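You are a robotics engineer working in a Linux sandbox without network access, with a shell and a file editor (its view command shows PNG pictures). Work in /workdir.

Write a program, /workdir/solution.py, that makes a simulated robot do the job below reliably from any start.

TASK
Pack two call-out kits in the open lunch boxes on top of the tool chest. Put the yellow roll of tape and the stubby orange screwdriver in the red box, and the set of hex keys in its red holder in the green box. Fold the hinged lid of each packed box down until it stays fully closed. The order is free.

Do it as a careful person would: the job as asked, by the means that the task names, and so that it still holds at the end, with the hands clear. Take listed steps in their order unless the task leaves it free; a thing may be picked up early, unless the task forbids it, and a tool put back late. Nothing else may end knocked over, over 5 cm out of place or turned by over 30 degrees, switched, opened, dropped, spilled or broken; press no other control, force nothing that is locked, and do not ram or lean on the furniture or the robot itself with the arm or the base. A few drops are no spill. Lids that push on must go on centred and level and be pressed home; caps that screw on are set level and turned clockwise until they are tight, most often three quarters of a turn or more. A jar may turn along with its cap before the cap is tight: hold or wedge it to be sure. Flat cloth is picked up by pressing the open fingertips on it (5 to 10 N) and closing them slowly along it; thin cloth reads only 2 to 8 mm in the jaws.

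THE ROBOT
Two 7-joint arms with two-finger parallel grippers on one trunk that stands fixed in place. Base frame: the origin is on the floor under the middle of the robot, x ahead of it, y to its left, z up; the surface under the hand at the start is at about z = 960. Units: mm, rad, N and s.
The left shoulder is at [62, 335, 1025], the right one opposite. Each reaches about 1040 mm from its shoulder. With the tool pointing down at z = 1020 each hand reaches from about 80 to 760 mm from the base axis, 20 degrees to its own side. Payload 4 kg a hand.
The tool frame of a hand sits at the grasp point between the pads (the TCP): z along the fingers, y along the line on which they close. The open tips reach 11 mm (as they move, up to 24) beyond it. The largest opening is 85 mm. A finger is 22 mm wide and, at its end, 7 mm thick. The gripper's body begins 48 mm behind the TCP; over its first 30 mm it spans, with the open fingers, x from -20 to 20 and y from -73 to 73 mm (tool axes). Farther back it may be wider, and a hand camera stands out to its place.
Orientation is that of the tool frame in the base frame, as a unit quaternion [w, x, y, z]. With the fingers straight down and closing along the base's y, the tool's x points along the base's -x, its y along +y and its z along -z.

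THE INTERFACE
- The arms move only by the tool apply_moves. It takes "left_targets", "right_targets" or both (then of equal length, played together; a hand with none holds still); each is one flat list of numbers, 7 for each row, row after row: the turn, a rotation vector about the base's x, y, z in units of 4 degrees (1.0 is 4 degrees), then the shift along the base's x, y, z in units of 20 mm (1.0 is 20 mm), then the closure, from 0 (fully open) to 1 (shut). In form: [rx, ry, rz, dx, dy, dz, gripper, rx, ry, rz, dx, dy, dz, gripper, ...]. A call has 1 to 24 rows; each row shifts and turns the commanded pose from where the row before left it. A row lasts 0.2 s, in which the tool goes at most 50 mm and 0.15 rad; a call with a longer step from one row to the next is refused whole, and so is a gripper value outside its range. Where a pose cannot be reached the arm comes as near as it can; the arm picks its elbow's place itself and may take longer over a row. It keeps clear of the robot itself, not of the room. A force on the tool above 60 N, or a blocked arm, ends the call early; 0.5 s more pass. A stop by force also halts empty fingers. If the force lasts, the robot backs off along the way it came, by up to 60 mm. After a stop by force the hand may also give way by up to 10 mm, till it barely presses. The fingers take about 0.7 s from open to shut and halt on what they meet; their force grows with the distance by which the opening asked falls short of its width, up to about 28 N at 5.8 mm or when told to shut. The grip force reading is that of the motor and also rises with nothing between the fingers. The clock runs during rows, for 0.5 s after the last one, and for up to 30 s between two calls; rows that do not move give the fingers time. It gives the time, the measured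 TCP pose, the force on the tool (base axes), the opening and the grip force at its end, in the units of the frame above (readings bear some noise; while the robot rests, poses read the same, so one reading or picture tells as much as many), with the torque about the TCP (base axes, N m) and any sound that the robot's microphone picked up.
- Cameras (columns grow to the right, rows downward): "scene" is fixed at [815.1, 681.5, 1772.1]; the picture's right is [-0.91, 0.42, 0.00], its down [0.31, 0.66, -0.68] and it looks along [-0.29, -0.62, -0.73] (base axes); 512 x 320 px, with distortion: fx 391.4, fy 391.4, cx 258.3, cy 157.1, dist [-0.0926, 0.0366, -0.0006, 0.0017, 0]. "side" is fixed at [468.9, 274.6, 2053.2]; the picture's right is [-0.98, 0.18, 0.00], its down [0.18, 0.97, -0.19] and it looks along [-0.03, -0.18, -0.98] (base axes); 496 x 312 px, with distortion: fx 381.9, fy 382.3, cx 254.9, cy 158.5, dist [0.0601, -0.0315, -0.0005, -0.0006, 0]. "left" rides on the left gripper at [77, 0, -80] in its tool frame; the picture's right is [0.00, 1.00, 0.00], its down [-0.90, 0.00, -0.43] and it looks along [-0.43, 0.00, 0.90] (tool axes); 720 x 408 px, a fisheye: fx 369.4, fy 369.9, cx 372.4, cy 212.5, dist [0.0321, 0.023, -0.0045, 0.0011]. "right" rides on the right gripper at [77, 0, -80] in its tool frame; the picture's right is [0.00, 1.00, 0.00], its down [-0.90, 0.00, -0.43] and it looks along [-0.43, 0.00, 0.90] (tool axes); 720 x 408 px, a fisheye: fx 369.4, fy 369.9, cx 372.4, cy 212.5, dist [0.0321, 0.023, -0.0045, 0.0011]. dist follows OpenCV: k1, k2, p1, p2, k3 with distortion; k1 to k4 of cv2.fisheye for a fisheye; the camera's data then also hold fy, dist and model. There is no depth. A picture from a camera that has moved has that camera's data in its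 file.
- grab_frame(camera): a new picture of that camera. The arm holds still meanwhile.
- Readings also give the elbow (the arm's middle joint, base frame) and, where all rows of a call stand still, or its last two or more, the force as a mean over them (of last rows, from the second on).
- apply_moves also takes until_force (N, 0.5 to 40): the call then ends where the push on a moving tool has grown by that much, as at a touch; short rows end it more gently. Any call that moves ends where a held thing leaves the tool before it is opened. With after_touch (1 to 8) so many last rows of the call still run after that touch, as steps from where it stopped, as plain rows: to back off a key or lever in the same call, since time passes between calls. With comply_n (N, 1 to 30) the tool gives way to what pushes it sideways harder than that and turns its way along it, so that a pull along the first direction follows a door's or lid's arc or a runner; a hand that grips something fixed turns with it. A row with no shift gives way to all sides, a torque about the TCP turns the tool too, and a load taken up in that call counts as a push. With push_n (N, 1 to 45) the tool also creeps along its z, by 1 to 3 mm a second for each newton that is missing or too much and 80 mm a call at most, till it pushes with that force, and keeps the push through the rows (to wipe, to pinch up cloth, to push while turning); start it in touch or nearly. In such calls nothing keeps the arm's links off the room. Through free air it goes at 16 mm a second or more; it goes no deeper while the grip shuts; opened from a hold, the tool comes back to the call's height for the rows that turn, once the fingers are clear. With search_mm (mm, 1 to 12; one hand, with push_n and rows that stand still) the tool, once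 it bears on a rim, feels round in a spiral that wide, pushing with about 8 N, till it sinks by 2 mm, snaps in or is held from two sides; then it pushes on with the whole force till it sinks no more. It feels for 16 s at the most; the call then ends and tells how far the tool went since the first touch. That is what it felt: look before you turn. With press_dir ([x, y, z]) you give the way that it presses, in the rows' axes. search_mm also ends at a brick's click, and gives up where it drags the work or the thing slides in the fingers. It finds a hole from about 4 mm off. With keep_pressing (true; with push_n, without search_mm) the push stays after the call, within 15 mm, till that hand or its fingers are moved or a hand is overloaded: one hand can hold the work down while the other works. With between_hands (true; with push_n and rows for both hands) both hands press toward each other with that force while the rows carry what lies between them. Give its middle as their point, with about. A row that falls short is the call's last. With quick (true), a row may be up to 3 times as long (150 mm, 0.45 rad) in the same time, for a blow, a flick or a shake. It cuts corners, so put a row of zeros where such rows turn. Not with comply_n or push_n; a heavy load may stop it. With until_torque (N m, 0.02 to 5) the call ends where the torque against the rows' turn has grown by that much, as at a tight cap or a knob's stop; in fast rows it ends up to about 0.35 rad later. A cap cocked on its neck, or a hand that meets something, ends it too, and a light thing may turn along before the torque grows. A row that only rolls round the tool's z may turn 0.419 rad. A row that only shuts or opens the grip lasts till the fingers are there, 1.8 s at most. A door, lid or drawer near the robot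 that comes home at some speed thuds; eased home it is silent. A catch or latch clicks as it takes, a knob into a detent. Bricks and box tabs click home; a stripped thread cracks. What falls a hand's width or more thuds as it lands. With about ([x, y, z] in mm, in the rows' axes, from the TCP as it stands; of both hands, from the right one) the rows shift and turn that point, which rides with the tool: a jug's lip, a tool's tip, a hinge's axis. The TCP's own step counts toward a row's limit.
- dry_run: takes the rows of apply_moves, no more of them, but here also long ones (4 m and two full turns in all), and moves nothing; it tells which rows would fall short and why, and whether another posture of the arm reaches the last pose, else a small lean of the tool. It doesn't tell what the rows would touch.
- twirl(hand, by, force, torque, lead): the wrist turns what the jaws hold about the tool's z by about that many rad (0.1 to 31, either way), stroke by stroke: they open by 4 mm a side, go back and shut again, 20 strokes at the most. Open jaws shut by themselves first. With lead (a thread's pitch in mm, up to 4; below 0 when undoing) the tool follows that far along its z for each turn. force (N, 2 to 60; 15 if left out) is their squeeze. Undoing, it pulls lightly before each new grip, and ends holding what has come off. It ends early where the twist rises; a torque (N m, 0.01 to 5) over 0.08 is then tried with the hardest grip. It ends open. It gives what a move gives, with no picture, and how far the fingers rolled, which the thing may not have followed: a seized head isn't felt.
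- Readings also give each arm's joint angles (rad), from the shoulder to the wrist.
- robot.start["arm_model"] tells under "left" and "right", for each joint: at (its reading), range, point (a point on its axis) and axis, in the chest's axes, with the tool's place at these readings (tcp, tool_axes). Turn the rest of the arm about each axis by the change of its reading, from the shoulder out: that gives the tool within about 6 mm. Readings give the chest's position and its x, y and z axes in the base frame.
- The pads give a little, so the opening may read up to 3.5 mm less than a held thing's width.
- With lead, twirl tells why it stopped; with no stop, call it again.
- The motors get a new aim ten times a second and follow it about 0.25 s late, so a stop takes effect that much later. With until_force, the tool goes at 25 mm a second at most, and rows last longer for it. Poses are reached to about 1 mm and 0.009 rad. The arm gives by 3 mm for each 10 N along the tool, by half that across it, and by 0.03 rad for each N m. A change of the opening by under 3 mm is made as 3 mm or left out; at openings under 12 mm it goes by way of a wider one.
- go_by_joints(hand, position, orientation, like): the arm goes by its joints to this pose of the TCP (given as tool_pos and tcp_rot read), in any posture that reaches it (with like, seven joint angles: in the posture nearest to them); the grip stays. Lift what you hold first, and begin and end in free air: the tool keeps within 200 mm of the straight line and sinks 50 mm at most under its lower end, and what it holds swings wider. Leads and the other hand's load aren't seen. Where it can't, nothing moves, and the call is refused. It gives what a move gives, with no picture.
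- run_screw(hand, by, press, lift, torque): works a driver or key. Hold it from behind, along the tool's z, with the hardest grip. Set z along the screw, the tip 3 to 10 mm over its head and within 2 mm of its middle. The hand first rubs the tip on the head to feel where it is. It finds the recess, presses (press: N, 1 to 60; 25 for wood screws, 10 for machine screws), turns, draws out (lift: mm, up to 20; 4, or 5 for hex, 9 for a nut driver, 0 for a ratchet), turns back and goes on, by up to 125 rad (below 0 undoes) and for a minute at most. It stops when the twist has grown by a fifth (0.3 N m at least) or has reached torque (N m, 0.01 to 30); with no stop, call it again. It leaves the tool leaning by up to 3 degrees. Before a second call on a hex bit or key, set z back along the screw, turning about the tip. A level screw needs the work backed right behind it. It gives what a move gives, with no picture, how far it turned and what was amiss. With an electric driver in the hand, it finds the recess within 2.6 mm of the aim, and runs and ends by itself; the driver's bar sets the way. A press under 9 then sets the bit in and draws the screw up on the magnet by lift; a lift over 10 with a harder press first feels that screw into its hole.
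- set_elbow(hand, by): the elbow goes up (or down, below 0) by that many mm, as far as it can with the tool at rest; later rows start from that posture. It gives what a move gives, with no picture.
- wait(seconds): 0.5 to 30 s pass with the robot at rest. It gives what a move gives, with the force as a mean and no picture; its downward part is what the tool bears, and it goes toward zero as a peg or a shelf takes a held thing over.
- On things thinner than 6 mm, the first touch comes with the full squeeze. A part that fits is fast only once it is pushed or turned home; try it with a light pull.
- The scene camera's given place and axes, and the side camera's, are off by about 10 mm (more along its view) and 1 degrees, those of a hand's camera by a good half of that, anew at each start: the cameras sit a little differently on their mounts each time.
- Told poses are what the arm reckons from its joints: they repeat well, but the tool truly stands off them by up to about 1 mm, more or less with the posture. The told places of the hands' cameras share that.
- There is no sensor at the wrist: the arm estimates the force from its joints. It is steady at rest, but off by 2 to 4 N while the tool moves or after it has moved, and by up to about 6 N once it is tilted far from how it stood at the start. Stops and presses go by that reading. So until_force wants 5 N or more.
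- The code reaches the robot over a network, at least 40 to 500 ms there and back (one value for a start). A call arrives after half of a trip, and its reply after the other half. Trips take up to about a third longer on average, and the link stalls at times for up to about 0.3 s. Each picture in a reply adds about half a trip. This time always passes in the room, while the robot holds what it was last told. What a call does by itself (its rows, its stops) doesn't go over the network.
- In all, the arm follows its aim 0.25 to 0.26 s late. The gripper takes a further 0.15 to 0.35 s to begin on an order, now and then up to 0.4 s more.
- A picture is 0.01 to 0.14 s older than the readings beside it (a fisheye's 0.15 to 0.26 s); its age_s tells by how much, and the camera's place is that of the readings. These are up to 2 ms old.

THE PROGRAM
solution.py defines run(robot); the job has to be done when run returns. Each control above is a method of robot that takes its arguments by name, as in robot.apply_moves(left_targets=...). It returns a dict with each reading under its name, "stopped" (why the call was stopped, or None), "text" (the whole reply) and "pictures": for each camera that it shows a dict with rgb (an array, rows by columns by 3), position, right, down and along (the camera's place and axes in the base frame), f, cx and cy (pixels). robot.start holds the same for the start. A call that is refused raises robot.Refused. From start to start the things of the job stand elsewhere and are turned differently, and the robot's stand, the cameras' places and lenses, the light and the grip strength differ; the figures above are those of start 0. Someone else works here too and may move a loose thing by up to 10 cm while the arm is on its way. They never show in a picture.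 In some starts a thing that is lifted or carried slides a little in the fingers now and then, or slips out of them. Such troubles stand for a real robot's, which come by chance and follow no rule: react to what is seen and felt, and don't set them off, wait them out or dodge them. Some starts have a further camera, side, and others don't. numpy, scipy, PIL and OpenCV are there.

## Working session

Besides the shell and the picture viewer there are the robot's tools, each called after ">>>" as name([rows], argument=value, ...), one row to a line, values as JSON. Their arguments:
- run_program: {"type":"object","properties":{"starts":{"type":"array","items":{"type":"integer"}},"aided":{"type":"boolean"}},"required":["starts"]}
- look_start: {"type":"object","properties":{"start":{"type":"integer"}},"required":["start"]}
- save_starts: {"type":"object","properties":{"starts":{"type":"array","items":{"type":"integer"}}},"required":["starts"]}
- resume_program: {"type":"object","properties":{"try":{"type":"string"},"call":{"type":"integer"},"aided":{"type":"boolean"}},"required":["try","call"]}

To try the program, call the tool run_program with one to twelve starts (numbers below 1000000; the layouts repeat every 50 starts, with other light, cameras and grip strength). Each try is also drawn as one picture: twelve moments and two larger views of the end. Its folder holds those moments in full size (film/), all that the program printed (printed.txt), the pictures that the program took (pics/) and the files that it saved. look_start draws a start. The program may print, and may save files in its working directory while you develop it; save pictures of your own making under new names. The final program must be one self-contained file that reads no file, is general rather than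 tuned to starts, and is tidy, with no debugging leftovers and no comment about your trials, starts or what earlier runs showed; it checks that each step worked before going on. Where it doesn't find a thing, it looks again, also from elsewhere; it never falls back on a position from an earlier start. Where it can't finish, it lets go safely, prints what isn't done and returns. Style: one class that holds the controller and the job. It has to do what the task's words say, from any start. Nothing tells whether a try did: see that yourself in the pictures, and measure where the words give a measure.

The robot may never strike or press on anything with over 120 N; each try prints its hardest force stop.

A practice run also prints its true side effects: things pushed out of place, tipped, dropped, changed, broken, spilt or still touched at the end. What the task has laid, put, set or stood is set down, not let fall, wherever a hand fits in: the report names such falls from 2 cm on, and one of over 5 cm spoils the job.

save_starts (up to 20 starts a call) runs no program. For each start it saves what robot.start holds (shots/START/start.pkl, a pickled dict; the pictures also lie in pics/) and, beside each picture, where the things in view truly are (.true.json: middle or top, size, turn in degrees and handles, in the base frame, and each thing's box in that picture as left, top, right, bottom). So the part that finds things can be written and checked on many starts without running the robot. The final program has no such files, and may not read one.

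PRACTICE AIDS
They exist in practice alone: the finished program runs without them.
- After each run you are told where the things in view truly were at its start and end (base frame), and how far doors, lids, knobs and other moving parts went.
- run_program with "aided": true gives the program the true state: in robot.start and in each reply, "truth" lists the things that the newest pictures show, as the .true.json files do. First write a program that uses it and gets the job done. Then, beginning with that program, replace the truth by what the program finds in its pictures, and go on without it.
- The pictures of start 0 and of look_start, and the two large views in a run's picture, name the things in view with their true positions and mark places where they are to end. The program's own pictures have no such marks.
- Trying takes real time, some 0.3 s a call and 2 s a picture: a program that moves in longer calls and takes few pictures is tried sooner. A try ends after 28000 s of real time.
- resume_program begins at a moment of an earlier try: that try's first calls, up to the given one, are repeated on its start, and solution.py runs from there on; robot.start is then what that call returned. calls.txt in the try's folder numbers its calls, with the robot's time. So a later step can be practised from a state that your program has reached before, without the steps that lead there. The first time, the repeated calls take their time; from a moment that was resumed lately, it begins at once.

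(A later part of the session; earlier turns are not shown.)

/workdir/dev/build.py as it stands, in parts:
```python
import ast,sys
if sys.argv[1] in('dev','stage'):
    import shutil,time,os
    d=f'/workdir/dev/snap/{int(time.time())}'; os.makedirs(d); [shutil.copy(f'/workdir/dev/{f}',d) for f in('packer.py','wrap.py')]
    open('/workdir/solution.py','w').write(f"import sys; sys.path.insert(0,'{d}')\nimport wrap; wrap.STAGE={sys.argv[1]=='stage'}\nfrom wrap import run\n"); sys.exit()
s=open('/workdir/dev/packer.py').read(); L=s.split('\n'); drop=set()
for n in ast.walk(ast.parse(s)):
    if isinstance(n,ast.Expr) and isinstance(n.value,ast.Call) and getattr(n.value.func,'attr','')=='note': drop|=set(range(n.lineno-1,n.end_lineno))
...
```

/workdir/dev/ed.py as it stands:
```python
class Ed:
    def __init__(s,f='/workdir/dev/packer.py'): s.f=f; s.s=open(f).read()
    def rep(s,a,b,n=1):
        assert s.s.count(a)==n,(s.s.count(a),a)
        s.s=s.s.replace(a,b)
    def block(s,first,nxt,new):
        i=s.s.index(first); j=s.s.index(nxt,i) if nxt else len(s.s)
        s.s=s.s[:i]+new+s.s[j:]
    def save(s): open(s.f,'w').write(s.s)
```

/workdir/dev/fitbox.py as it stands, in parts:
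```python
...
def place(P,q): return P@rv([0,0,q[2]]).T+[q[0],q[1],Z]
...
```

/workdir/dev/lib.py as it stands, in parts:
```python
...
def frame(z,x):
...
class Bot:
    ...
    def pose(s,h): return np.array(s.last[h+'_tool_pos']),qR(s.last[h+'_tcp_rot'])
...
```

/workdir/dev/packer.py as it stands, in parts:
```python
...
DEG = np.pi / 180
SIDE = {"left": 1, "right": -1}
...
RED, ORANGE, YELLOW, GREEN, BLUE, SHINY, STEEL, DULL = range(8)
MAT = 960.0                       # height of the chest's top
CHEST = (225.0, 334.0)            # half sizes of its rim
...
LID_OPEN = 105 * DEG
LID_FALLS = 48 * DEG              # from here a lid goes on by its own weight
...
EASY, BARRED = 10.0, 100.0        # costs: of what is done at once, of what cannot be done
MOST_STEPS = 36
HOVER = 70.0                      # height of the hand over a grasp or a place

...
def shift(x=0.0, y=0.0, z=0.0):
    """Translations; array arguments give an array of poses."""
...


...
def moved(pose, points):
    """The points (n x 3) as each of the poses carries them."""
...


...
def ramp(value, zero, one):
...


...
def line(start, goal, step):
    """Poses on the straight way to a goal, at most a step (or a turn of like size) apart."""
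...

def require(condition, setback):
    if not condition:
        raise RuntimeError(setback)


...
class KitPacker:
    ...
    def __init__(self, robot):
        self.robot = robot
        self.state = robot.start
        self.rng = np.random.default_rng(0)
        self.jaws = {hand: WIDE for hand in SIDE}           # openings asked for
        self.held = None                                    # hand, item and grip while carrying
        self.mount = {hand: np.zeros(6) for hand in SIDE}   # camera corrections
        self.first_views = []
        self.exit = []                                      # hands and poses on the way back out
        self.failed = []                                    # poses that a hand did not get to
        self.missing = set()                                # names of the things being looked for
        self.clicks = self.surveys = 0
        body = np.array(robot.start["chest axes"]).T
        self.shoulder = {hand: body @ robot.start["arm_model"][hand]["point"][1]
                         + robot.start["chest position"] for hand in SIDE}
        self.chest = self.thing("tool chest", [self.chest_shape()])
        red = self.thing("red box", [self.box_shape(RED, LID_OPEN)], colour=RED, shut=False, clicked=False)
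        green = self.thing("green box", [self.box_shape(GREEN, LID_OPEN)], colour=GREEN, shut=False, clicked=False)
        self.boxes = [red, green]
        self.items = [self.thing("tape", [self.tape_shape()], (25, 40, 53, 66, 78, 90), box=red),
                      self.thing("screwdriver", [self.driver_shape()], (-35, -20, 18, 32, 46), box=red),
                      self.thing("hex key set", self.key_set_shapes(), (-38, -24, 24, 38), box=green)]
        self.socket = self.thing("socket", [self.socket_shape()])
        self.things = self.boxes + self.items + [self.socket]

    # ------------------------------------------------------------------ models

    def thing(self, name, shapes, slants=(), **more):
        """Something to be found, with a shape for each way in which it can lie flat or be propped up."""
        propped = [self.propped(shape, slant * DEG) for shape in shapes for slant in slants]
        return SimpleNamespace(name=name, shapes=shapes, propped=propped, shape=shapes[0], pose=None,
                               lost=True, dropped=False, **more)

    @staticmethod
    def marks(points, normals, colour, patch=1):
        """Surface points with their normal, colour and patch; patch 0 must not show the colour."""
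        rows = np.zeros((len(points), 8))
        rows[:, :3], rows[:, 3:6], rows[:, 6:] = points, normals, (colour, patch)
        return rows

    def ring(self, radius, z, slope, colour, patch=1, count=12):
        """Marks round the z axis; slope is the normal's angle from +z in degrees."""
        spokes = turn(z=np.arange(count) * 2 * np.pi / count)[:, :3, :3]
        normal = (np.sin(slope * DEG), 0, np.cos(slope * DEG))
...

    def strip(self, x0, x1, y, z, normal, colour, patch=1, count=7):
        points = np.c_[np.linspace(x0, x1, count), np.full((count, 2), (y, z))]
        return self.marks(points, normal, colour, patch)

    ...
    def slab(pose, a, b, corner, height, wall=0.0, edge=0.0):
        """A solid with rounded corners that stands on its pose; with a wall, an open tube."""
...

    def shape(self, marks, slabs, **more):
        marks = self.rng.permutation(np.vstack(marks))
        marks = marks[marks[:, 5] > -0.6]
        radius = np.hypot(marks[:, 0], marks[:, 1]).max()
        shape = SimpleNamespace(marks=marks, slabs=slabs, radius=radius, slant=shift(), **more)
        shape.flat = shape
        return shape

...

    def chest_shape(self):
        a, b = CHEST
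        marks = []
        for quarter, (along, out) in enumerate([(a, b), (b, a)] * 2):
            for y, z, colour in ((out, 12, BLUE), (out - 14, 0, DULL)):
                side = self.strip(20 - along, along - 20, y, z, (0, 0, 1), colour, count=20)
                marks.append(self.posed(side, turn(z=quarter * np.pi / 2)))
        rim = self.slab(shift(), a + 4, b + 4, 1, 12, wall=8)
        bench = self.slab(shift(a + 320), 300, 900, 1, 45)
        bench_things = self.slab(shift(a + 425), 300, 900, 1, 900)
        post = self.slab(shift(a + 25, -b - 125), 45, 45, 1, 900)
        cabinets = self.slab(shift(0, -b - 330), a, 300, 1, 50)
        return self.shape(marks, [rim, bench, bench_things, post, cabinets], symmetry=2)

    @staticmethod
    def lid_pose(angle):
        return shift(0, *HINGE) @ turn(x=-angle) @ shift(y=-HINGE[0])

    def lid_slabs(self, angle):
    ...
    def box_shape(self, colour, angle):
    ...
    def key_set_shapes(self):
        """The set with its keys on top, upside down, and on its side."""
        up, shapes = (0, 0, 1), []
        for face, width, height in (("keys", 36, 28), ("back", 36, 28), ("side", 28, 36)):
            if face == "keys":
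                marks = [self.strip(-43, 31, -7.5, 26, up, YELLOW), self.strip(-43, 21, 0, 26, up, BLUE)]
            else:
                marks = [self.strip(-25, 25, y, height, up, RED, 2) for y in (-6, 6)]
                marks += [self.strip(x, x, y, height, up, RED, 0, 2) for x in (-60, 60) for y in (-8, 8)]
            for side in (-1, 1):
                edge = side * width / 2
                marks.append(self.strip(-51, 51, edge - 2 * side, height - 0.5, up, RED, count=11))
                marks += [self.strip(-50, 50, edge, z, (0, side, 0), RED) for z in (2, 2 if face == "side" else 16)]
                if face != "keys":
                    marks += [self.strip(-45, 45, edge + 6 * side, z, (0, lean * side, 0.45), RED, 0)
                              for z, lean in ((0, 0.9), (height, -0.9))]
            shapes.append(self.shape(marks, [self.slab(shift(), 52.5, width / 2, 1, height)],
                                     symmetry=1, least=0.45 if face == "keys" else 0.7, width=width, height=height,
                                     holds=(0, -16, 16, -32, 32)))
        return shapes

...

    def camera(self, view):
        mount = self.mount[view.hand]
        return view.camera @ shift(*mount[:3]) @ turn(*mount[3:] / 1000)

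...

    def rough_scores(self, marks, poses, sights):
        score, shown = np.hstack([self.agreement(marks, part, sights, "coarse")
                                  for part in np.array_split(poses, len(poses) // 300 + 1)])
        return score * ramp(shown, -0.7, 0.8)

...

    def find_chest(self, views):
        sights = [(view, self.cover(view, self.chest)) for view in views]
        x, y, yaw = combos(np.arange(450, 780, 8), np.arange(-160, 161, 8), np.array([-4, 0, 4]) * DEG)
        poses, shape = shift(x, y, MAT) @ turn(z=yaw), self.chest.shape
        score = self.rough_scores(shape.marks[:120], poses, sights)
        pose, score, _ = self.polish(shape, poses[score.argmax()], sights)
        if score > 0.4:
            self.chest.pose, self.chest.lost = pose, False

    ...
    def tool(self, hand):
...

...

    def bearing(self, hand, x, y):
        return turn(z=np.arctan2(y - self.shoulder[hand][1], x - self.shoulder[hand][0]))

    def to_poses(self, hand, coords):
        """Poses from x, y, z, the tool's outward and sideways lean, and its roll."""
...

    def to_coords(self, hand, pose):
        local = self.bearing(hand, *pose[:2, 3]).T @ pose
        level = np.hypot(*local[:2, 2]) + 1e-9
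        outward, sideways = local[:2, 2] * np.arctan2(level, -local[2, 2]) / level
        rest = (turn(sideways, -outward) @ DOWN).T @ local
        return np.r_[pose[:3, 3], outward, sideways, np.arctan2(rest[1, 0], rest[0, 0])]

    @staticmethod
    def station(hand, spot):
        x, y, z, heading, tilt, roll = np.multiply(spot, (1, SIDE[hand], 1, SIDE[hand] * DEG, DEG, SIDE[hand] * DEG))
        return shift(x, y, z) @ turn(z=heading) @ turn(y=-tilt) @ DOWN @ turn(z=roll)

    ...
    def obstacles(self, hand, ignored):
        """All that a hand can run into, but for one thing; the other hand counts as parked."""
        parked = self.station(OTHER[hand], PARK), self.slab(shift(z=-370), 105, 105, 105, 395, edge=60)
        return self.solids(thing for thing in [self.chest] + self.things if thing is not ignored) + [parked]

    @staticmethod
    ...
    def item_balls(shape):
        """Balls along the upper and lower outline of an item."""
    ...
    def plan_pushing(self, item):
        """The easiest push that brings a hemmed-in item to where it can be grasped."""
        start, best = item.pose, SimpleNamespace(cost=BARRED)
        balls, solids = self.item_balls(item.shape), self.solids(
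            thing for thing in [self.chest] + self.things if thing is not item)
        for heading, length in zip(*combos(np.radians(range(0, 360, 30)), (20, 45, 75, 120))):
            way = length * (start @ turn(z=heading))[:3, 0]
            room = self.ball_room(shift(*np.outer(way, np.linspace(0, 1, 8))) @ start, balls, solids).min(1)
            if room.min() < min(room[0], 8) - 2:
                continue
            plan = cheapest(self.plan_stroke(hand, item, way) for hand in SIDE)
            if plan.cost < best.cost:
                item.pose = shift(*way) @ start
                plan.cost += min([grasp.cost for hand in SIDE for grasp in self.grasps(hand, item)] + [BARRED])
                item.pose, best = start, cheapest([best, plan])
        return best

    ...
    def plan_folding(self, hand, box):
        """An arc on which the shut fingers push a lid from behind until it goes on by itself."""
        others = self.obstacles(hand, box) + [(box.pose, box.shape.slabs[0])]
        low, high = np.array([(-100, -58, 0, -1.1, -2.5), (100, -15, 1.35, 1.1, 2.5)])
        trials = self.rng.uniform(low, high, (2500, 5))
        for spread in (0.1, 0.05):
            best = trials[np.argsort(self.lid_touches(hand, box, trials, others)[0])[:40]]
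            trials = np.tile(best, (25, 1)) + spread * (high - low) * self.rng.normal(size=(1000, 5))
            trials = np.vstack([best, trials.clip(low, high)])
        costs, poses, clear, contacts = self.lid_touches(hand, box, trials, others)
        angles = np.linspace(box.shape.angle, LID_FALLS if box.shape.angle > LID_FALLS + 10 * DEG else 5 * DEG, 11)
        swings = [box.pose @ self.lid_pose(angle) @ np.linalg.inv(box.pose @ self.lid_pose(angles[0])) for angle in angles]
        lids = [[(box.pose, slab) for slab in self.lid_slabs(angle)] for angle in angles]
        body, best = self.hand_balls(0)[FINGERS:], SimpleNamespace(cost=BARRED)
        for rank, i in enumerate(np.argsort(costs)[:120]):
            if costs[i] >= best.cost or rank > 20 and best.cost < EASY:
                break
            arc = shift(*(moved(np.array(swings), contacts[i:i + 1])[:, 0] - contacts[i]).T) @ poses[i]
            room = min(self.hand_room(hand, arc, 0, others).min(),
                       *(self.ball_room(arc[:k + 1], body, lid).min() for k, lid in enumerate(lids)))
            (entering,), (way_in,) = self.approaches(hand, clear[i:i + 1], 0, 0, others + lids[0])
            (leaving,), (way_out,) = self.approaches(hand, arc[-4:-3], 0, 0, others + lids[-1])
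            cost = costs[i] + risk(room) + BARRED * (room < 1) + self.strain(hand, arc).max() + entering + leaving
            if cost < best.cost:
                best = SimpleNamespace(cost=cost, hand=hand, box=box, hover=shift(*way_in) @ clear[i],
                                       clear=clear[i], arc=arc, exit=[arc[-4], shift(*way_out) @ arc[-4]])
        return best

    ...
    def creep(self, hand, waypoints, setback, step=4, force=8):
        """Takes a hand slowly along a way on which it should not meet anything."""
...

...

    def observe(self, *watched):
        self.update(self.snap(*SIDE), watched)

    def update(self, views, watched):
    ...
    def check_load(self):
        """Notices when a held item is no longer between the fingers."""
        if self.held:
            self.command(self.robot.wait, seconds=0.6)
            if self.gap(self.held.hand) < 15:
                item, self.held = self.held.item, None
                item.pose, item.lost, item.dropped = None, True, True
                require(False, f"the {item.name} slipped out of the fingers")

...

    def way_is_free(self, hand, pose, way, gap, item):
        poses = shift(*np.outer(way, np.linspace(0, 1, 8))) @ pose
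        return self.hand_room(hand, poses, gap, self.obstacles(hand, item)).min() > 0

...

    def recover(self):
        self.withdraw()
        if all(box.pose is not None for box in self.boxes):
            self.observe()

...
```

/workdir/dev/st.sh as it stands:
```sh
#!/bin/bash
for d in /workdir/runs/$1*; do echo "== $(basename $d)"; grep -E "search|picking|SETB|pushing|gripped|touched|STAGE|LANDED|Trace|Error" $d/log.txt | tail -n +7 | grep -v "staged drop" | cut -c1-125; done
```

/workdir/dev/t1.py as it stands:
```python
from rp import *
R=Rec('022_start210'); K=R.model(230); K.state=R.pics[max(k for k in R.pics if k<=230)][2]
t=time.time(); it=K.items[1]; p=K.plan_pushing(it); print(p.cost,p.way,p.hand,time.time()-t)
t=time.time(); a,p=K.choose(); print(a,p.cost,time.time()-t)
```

```bash
cd /workdir/dev; ./st.sh 023_start201; python3 summ.py 023 | grep -v -E "STAGE|LANDED"
```

```text
== 023_start201
 21    43s  picking screwdriver left 1 0.19 0.59 0.00 0.00 -21.00 68 [ 0.  0. 70.]
 37    76s  gripped screwdriver 35.50
 39    82s STAGE drop screwdriver 13.82 [ 545.5  229.5 1031.6]
 43    86s LANDED screwdriver [475. 236. 974.] yaw -104.00 tilt 78 local [188.7  28.1  14. ]
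 64   124s    search screwdriver 0.91 1.00 [470.9 236.  960. ] h33/0.58 slant 0
 64   124s  picking screwdriver left 1 0.25 0.54 10.00 0.00 -25.00 68 [ 0.  0. 70.]
 79   151s  gripped screwdriver 31.70
 87   165s  touched 1.64
 92   170s  picking tape left 0 0.51 0.67 20.00 0.00 0.00 85.00 [ 0.  0. 70.]
106   189s  gripped tape 61.10
108   195s STAGE drop tape -6.65 [ 569.6  242.9 1039.3]
112   198s LANDED tape [606. 276. 995.] yaw -108.00 tilt 90 local [ 65.9 -31.8  35. ]
132   233s    search tape 0.76 1.00 [611.3 275.6 963. ] h19/0.58 slant 78
132   233s  picking hex key set right 0 3.20 0.77 -30.00 9.00 16.00 68 [-18.9  31.   59.9]
147   259s  gripped hex key set 38.40
149   266s STAGE drop hex key set -14.79 [ 530.4 -228.8 1166.5]
153   269s LANDED hex key set [ 715. -254.  974.] yaw -2.00 tilt 180 local [  -9.3 -149.2   14. ]
173   303s    search hex key set 0.94 1.00 [ 716.5 -254.3  960. ] h28/0.7 slant 0
173   303s  picking hex key set right 0 0.64 0.32 10.00 0.00 0.00 68 [-12.1   0.5  68.9]
188   328s  gripped hex key set 35.80
196   343s  touched 1.14
023_start201 first [0.93, 0.92, 0.89, 0.92, 0.84, 0.86] srch 9 cost [0.8, 0.8, 1.2, 4.0, 1.0] fold [0.84, 0.93] held [3.9, 0.6] [79.0, 180.0] touch ['1.64', '1.14'] press ['1.33T', '2.18T'] room 13.57  shut [True, True] pic
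       150   266s    !! apply_moves stopped: None ['heard: thud']
023_start216 first [0.95, 0.95, 0.98, 0.91, 0.74, 0.89] srch 12 cost [0.8, 0.7, 0.7, 0.8, 0.8, 1.5, 2.7, 4.7, 1.1] fold [4.2, 1.0] held [4.3, 3.4, 2.0] [100.0, 1.0, 180.0] touch ['-0.56', '4.47', '1.14'] press ['2.80T', '1.83T'] room 20.41  shut [True, True] pic
        36    76s    !! apply_moves stopped: stopped in row 5 (left hand): the held thing left the tool; the commanded pose is now the  []
        36    77s    load at [473.4 -79.6 998.6] gap 18.00
        37    78s SETBACK RuntimeError('the screwdriver slipped out of the fingers')
        77   147s    !! apply_moves stopped: stopped in row 5 (left hand): the held thing left the tool; the commanded pose is now the  []
        77   148s    load at [ 469.8  -76.6 1002.2] gap 12.80
        78   150s SETBACK RuntimeError('the screwdriver slipped out of the fingers')
       153   284s SETBACK RuntimeError('the hex key set is not where it was')
023_start222 first [0.92, 0.93, 0.97, 0.87, 0.76, 0.91] srch 10 cost [1.3, 1.2, 6.6, 2.8, 3.0, 3.4, 5.5] fold [0.83, 2.95] held [1.0, 2.6, 2.6] [180.0, 126.0, 9.0] touch ['2.00', '0.47', '6.08'] press ['0.88T', '2.68T'] room 15.48  shut [True, True] pic
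       142   250s    !! apply_moves stopped: stopped in row 6 (left hand): the held thing left the tool; the commanded pose is now the  []
       142   252s    load at [ 635.4  160.9 1012.5] gap 0.00
       143   253s SETBACK RuntimeError('the screwdriver slipped out of the fingers')
023_start227 first [0.9, 0.91, 0.91, 0.9, 0.81, 0.91] srch 10 cost [0.8, 1.2, 1.3, 2.0, 5.9, 8.3, 0.4] fold [1.74, 0.93] held [3.0, 3.9, 1.4] [178.0, 92.0, 89.0] touch ['4.50', '2.14', '1.36'] press ['1.58T', '1.98T'] room 22.71  shut [True, True] pic
       235   440s    !! apply_moves stopped: stopped in row 8 (right hand): the held thing left the tool; the commanded pose is now the []
       235   443s    load at [ 534.6 -167.4 1023.4] gap 0.00
       236   444s SETBACK RuntimeError('the hex key set slipped out of the fingers')
       237   444s    !! apply_moves stopped: stopped in row 1 (right hand): the held thing left the tool; the commanded pose is now the []
023_start260 first [0.91, 0.92, 0.98, 0.91, 0.81, 0.87] srch 10 cost [0.7, 1.3, 1.3, 1.2, 0.8, 1.9, 2.8] fold [1.1, 3.14] held [0.4, 7.3, 3.6] [180.0, 161.0, 0.0] touch ['1.10', '1.27', '-2.49'] press ['2.08T', '1.33T'] room 22.3  shut [True, True] pic
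       133   246s SETBACK RuntimeError('the screwdriver is not where it was')
023_start283 first [0.92, 0.96, 0.96, 0.91, 0.85, 0.89] srch 9 cost [0.4, 0.7, 1.0, 1.3, 3.7, 5.2] fold [2.35, 0.81] held [0.7, 1.4, 5.0] [91.0, 179.0, 163.0] touch ['0.26', '0.24', '0.87'] press ['1.63T', '1.53T'] room 18.13  shut [True, True] pic
       190   386s  pushing tape left 11.10 [39.  22.5  0. ] [-10.5   9.4  56.8]
```

View /workdir/runs/023_start201/film.png

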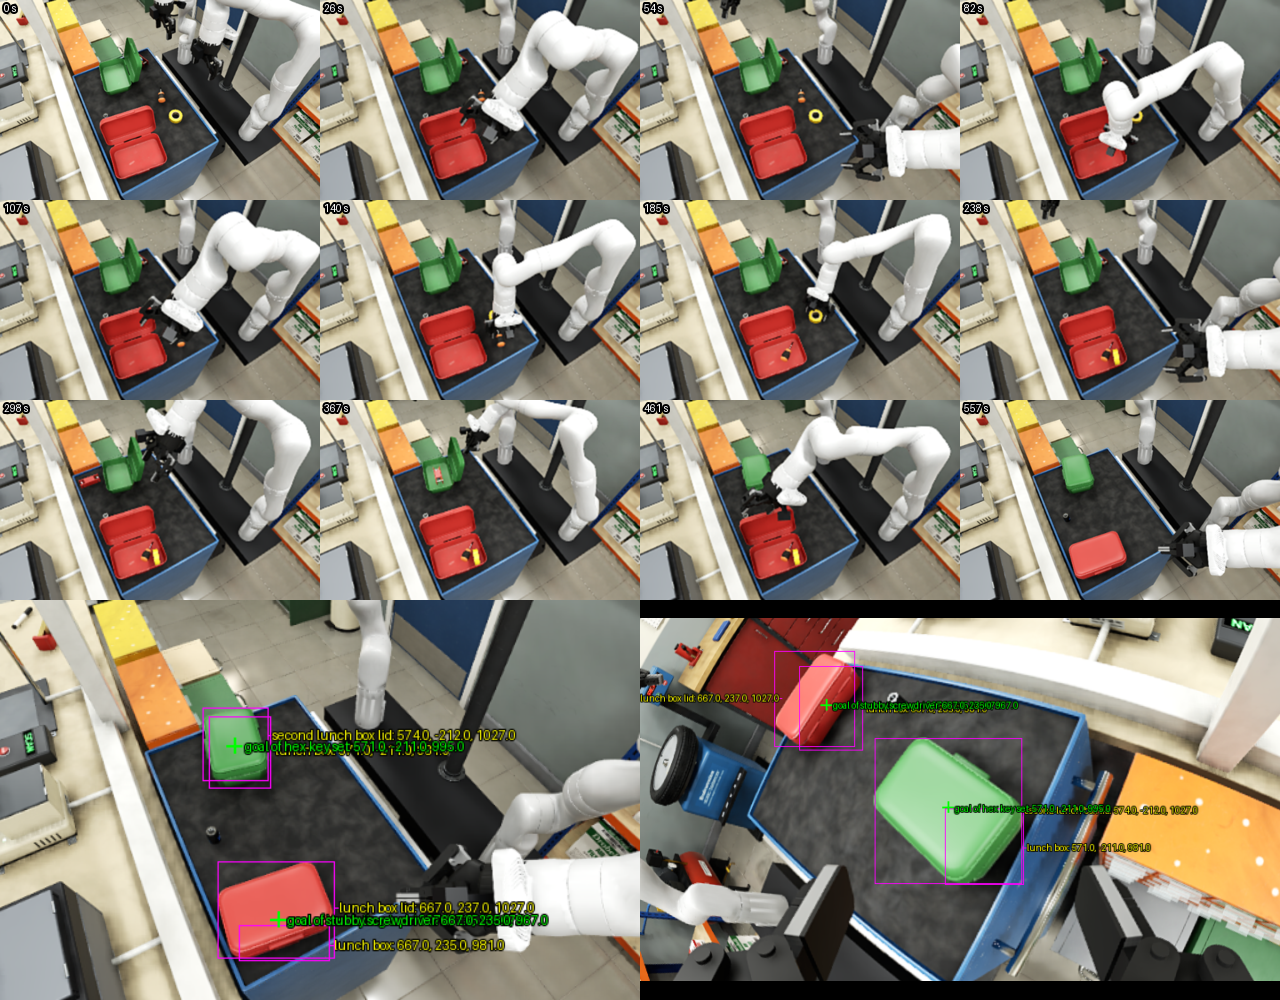

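```bash
cd /workdir/dev; awk 'length>110 {print FILENAME":"FNR": "length": "$0}' packer.py | grep -v "self.note" | cut -c1-170; python3 -m pyflakes packer.py 2>/dev/null || echo "no pyflakes"
```

```text
packer.py:149: 115:         green = self.thing("green box", [self.box_shape(GREEN, LID_OPEN)], colour=GREEN, shut=False, clicked=False)
packer.py:276: 116:                 marks += [self.strip(-50, 50, edge, z, (0, side, 0), RED) for z in (2, 2 if face == "side" else 16)]
packer.py:281: 115:                                      symmetry=1, least=0.45 if face == "keys" else 0.7, width=width, height=height,
packer.py:460: 116:         solids = self.solids(other for other in [self.chest] + self.things if other is not thing and not other.lost)
packer.py:547: 111:                     rows = rows[[cv2.pointPolygonTest(hull, (float(u), float(v)), True) < -8 * 400 / abs(depth)
packer.py:635: 111:         for angle in sorted((0, 35 * DEG, 70 * DEG, LID_OPEN), key=lambda angle: abs(angle - box.shape.angle)):
packer.py:685: 111:         single += [(0, 0, -280, 48), (0, 0, -HAND, 56), (83, 0, -92, 28), (55, 0, -108, 15), (58, 0, -150, 24)]
packer.py:699: 113:         bend = np.arccos(np.clip((span ** 2 - UPPER_ARM ** 2 - FOREARM ** 2) / (2 * UPPER_ARM * FOREARM), -1, 1))
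packer.py:714: 114:                       (joints[:, 5] - 1.7) / 0.28, (0.6 - joints[:, 5]) / 0.4, (np.abs(joints[:, 6]) - 1.7) / 0.9]
packer.py:735: 117:         x, y, z, heading, tilt, roll = np.multiply(spot, (1, SIDE[hand], 1, SIDE[hand] * DEG, DEG, SIDE[hand] * DEG))
packer.py:743: 111:         return [(thing.pose, slab) for thing in things if thing.pose is not None for slab in thing.shape.slabs]
packer.py:765: 112:             gap = np.sqrt(np.maximum(out, 0) ** 2 + np.maximum(up, 0) ** 2) + np.minimum(np.maximum(out, up), 0)
packer.py:806: 114:         return self.ball_room(item.pose, self.item_balls(item.shape) * (1, 1, 1, 0), [self.column(box)]).max() < 0
packer.py:828: 111:             rooms = np.minimum(room, self.hand_room(hand, along.reshape(-1, 4, 4), gap, solids).reshape(6, -1))
packer.py:831: 111:                 risks += risk(self.ball_room(rises @ load_poses[chosen], self.item_balls(load), solids).min(2))
packer.py:845: 111:         yaws, sways = (np.arange(0, 360, 15), [0]) if shape.symmetry == 24 else ([0, 180], [0, -9, 9, -18, 18])
packer.py:852: 114:         reaches = item.shape.slant @ shift(z=shape.height / 2) @ turn(x=sway) @ shift(z=-shape.height / 2) @ grips
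packer.py:861: 113:                 cost = costs[part] + risk(slack + 3) + BARRED * self.pinches(poses, shape.width, opening, solids)
packer.py:864: 115:                 options += [SimpleNamespace(hand=hand, item=item, cost=c, reach=reaches[i], grip=grips[i], way=way,
packer.py:959: 114:         outward, sideways, roll = np.radians(combos(range(-10, 61, 10), range(-50, 51, 10), range(-135, 136, 15)))
packer.py:972: 114:         return SimpleNamespace(cost=costs[i], hand=hand, item=item, way=way, hover=shift(*ways_in[i]) @ starts[i],
packer.py:973: 122:                                start=starts[i], end=shift(*way) @ poses[i], exit=[ends[i], shift(*ways_out[i]) @ ends[i]])
packer.py:988: 111:                 plan.cost += min([grasp.cost for hand in SIDE for grasp in self.grasps(hand, item)] + [BARRED])
packer.py:1022: 115:         angles = np.linspace(box.shape.angle, LID_FALLS if box.shape.angle > LID_FALLS + 10 * DEG else 5 * DEG, 11)
packer.py:1023: 123:         swings = [box.pose @ self.lid_pose(angle) @ np.linalg.inv(box.pose @ self.lid_pose(angles[0])) for angle in angles]
packer.py:1034: 114:             cost = costs[i] + risk(room) + BARRED * (room < 1) + self.strain(hand, arc).max() + entering + leaving
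packer.py:1096: 116:                 toll += np.maximum(coords[:, 2] - MAT - 90, 0) / 30 + 3 * ramp((CHEST - np.abs(spot)).min(1), 70, 0)
packer.py:1107: 118:         nodes += self.rng.normal(size=(count, 6)) * (90, 90, 0, 0.25, 0.2, 0.4) * self.rng.uniform(0, 1.5, (count, 1))
packer.py:1153: 117:         poses = np.vstack([line(start, goal, step) for start, goal in zip([self.tool(hand), *waypoints], waypoints)])
packer.py:1159: 113:             stopped = self.command(self.robot.apply_moves, **{hand + "_targets": rows.ravel().tolist()}, **guard)
packer.py:1280: 127:                   np.degrees(grasp.kind[0]), np.degrees(np.arcsin(grasp.reach[2, 1])), grasp.kind[1], grasp.opening, grasp.way)
packer.py:1289: 115:             self.creep(hand, [shift(*share * grasp.way) @ goal], f"the fingers met something near the {item.name}")
no pyflakes
```

```bash
cd /workdir/dev; cp packer.py packer_v3.py; python3 - <<'E'
from ed import Ed
e=Ed()
e.rep('''MOST_STEPS = 36
''','''MOST_STEPS = 36                   # the job is given up after so many surveys, picks, pushes and the like
''')
e.rep('''        self.first_views = []
        self.exit = []  ''','''        self.first_views = []                               # the start's views, for the first survey
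        self.exit = []  ''')
e.rep('''        red = self.thing("red box", [self.box_shape(RED, LID_OPEN)], colour=RED, shut=False, clicked=False)
        green = self.thing("green box", [self.box_shape(GREEN, LID_OPEN)], colour=GREEN, shut=False, clicked=False)
        self.boxes = [red, green]
''','''        red, green = self.boxes = [
            self.thing(name, [self.box_shape(colour, LID_OPEN)], colour=colour, shut=False, clicked=False)
            for name, colour in (("red box", RED), ("green box", GREEN))]
''')
e.rep('''        """Something to be found, with a shape for each way in which it can lie flat or be propped up."""''',
      '''        """Something to be found, with a shape for each way in which it can lie flat or be propped up.

        The slants, in degrees, are those at which it may lean on something after a fall.
        """''')
e.rep('''    def shape(self, marks, slabs, **more):
''','''    def shape(self, marks, slabs, **more):
        """How a thing looks (marks) and the room it takes up (slabs).

        Further traits: symmetry (turns in which it looks alike), least (score at which it counts as found),
        width (between the pads), height, and holds (places along its x at which to grasp it).
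        """
''')
e.rep('''                marks += [self.strip(-50, 50, edge, z, (0, side, 0), RED) for z in (2, 2 if face == "side" else 16)]
''','''                marks += [self.strip(-50, 50, edge, z, (0, side, 0), RED)
                          for z in (2, 2 if face == "side" else 16)]
''')
e.rep('''            shapes.append(self.shape(marks, [self.slab(shift(), 52.5, width / 2, 1, height)],
                                     symmetry=1, least=0.45 if face == "keys" else 0.7, width=width, height=height,
                                     holds=(0, -16, 16, -32, 32)))
''','''            shapes.append(self.shape(marks, [self.slab(shift(), 52.5, width / 2, 1, height)],
                                     symmetry=1, least=0.45 if face == "keys" else 0.7,
                                     width=width, height=height, holds=(0, -16, 16, -32, 32)))
''')
e.rep('''        solids = self.solids(other for other in [self.chest] + self.things if other is not thing and not other.lost)
''','''        solids = self.solids(other for other in self.besides(thing) if not other.lost)
''')
e.rep('''        return self.solids(thing for thing in [self.chest] + self.things if thing is not ignored) + [parked]
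''','''        return self.solids(self.besides(ignored)) + [parked]
''')
e.rep('''        balls, solids = self.item_balls(item.shape), self.solids(
            thing for thing in [self.chest] + self.things if thing is not item)
''','''        balls, solids = self.item_balls(item.shape), self.solids(self.besides(item))
''')
e.rep('''    @staticmethod
    def solids(things):
''','''    def besides(self, ignored):
        """The chest and all things on it but one."""
        return [thing for thing in [self.chest] + self.things if thing is not ignored]

    @staticmethod
    def solids(things):
''')
e.rep('''        x, y, z, heading, tilt, roll = np.multiply(spot, (1, SIDE[hand], 1, SIDE[hand] * DEG, DEG, SIDE[hand] * DEG))
''','''        side = SIDE[hand]
        x, y, z, heading, tilt, roll = np.multiply(spot, (1, side, 1, side * DEG, DEG, side * DEG))
''')
e.rep('''        return SimpleNamespace(cost=costs[i], hand=hand, item=item, way=way, hover=shift(*ways_in[i]) @ starts[i],
                               start=starts[i], end=shift(*way) @ poses[i], exit=[ends[i], shift(*ways_out[i]) @ ends[i]])
''','''        return SimpleNamespace(cost=costs[i], hand=hand, item=item, way=way,
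                               hover=shift(*ways_in[i]) @ starts[i], start=starts[i], end=shift(*way) @ poses[i],
                               exit=[ends[i], shift(*ways_out[i]) @ ends[i]])
''')
e.rep('''        angles = np.linspace(box.shape.angle, LID_FALLS if box.shape.angle > LID_FALLS + 10 * DEG else 5 * DEG, 11)
        swings = [box.pose @ self.lid_pose(angle) @ np.linalg.inv(box.pose @ self.lid_pose(angles[0])) for angle in angles]
''','''        first = box.shape.angle
        angles = np.linspace(first, LID_FALLS if first > LID_FALLS + 10 * DEG else 5 * DEG, 11)
        swings = box.pose @ self.lid_pose(angles) @ np.linalg.inv(box.pose @ self.lid_pose(first))
''')
e.rep('''moved(np.array(swings), contacts[i:i + 1])''','''moved(swings, contacts[i:i + 1])''')
e.rep('''                toll += np.maximum(coords[:, 2] - MAT - 90, 0) / 30 + 3 * ramp((CHEST - np.abs(spot)).min(1), 70, 0)
''','''                toll += np.maximum(coords[:, 2] - MAT - 90, 0) / 30
                toll += 3 * ramp((CHEST - np.abs(spot)).min(1), 70, 0)
''')
e.rep('''        nodes += self.rng.normal(size=(count, 6)) * (90, 90, 0, 0.25, 0.2, 0.4) * self.rng.uniform(0, 1.5, (count, 1))
''','''        scatter = self.rng.normal(size=(count, 6)) * (90, 90, 0, 0.25, 0.2, 0.4)
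        nodes += scatter * self.rng.uniform(0, 1.5, (count, 1))
''')
e.rep('''        poses = np.vstack([line(start, goal, step) for start, goal in zip([self.tool(hand), *waypoints], waypoints)])
''','''        legs = zip([self.tool(hand), *waypoints], waypoints)
        poses = np.vstack([line(start, goal, step) for start, goal in legs])
''')
e.rep('''                require(False, f"the {item.name} slipped out of the fingers")''','''                raise RuntimeError(f"the {item.name} slipped out of the fingers")''')
e.rep('''            self.creep(hand, [shift(*share * grasp.way) @ goal], f"the fingers met something near the {item.name}")
''','''            self.creep(hand, [shift(*share * grasp.way) @ goal],
                       f"the fingers met something near the {item.name}")
''')
e.rep('''def require(condition, setback):
''','''def require(condition, setback):
    """Ends the step in hand if one of its checks fails."""
''')
e.rep('''    def recover(self):
''','''    def recover(self):
        """Gets the hands out after a setback and looks how things stand."""
''')
e.rep('''    def observe(self, *watched):
''','''    def observe(self, *watched):
        """Looks with both hands from where they are."""
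''')
e.rep('''    def way_is_free(self, hand, pose, way, gap, item):
''','''    def way_is_free(self, hand, pose, way, gap, item):
        """Whether a hand stays clear of all but the item along a straight way out from a pose."""
''')
e.rep('''    def find_chest(self, views):
''','''    def find_chest(self, views):
        """Searches for the chest's top by its blue rim."""
''')
e.rep('''    def rough_scores(self, marks, poses, sights):
''','''    def rough_scores(self, marks, poses, sights):
        """Scores on the blurred maps, lowered where little is shown."""
''')
e.rep('''    def camera(self, view):
''','''    def camera(self, view):
        """The camera's pose with the correction of its mount."""
''')
e.rep('''    def bearing(self, hand, x, y):
''','''    def bearing(self, hand, x, y):
        """The turn about the vertical from a hand's shoulder toward a place."""
''')
e.rep('''    def to_coords(self, hand, pose):
''','''    def to_coords(self, hand, pose):
        """The inverse of to_poses."""
''')
e.rep('''    def station(hand, spot):
''','''    def station(hand, spot):
        """The pose for a parking place or a lookout."""
''')
e.rep('''    def lid_pose(angle):
''','''    def lid_pose(angle):
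        """The lid's pose in its box's frame."""
''')
e.rep('''    def strip(self, x0, x1, y, z, normal, colour, patch=1, count=7):
''','''    def strip(self, x0, x1, y, z, normal, colour, patch=1, count=7):
        """Marks on a line along x."""
''')
e.rep('''    def chest_shape(self):
''','''    def chest_shape(self):
        """The chest's rim, and as further solids the furniture that stands round it."""
''')
e.save()
E
awk 'length>115 {print FILENAME":"FNR": "length": "$0}' packer.py | grep -v "self.note" | cut -c1-170
OMP_NUM_THREADS=1 python3 t1.py; cat tplan.py | head -50
```

```text
packer.py:1310: 127:                   np.degrees(grasp.kind[0]), np.degrees(np.arcsin(grasp.reach[2, 1])), grasp.kind[1], grasp.opening, grasp.way)
5.464446212059146 [-116.    30.9    0. ] left 8.616323471069336
<bound method KitPacker.push of <packer.KitPacker object at 0x7f42e3fb6900>> 7.464446212059146 9.041683912277222
import sys,glob,pickle,time,json,numpy as np,cv2
from types import SimpleNamespace as NS
from packer import *
np.set_printoptions(precision=1,suppress=True,linewidth=200)
NAMES={'tape':'insulating tape','screwdriver':'stubby screwdriver','hex key set':'hex key set','socket':'wheel socket'}
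def truth(i):
    th={}
    for f in glob.glob(f'../shots/{i}/pics/*.true.json'):
        for t in json.load(open(f))['things']: th[(t['name'],tuple(t['centre']))]=t
    return list(th.values())
def tp(t): return shift(*t['centre'][:2],960)@turn(z=t['yaw']*DEG)
CH={3:(50,-50),4:(0,0),7:(50,0),9:(50,0),10:(0,0),20:(50,0),22:(50,0),27:(50,0),28:(50,0)}
def world(i):
    K=KitPacker(NS(start=pickle.load(open(f'../shots/{i}/start.pkl','rb')))); T=truth(i)
    d=[t for t in T if 'drawer' in t['name']]; off=np.array(d[0]['centre'][:2])-(511,0) if d else CH.get(i,(50,0))
    K.chest.pose=shift(609+off[0],off[1],960)
    for b,t in zip(K.boxes,sorted([t for t in T if t['name']=='lunch box'],key=lambda t:-t['centre'][1])): b.pose=tp(t)
    for x in K.items+[K.socket]:
        t=[t for t in T if t['name']==NAMES[x.name]]
        if t: x.pose=tp(t[0])
    if K.socket.pose is None:
        y=np.arange(-100,101,10.); P=moved(K.chest.pose,np.c_[120+0*y,y,20+0*y]); K.socket.pose=shift(*P[(K.distance(P,K.obstacles('left',None))-1000*(K.support(P[:,0],P[:,1])>961)).argmax()][:2],960)
    for x in K.things+[K.chest]: x.lost=False
    return K
def dry(K,log):
    cur={h:K.station(h,PARK) for h in SIDE}; worst=0; low=99; K.tool=lambda h:cur[h]
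    def go(h,goal,gap):
        nonlocal low
        cur[OTHER[h]]=K.station(OTHER[h],PARK)
        t0=time.time(); last=[]; K.note=lambda *a:last.append(a)
        try: P=K.route(h,cur[h],goal,gap)
        except RuntimeError: P=goal[None]
        _,_,L,_,least,n=last[-1]; cur[h]=goal; low=min(low,least)
        return f"[{L}L {len(P)}r c{least:.0f} z{P[:,2,3].max():.0f} s{K.strain(h,P).max():.0f}]"
    for step in range(12):
        t0=time.time()
        if all(b.shut for b in K.boxes): return worst,low
        act,p=K.choose(); dt=f'{time.time()-t0:.1f}s'
        if not act: log('  NO PLAN',[i.name for i in K.unpacked(*K.boxes)],[b.shut for b in K.boxes]); return 100,low
        if act==K.fold:
            log('  fold',p.box.name,p.hand,round(p.cost,1),dt,go(p.hand,p.hover,0)); p.box.shape=K.box_shape(p.box.colour,0); cur[p.hand]=p.exit[-1]
        elif act==K.push:
            log('  push',p.item.name,p.hand,round(p.cost,1),p.way,dt,go(p.hand,p.hover,0)); p.item.pose=shift(*p.way)@p.item.pose; cur[p.hand]=p.exit[-1]
        elif act==K.press:
            log('  press',p.box.name,p.hand,round(p.cost,1),dt,go(p.hand,p.hover,0)); p.box.shut=True
        else:
            g=p.grasp; h=g.hand; it=g.item
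            a=go(h,shift(*g.way)@it.pose@g.reach,g.opening); K.held=NS(item=it,grip=g.grip); pl=K.best_place(h,it,g.grip,K.spots(h,it,p.half)); b=go(h,shift(*pl.way)@pl.pose@g.grip,it.shape.width); K.held=None
            log('  pack',it.name[:6],h,p.half,f'{g.cost:.1f}+{pl.cost:.1f}',np.r_[g.kind[:2],np.arcsin(g.reach[2,1])]*[57.3,1,57.3],g.opening,(np.linalg.inv(it.box.pose)@pl.pose)[:2,3],round(np.linalg.norm(g.way)),round(np.linalg.norm(pl.way)),dt,a,b)
            it.pose=pl.pose
```

```bash
cd /workdir/dev; python3 build.py dev
```

```text
(no output)
```

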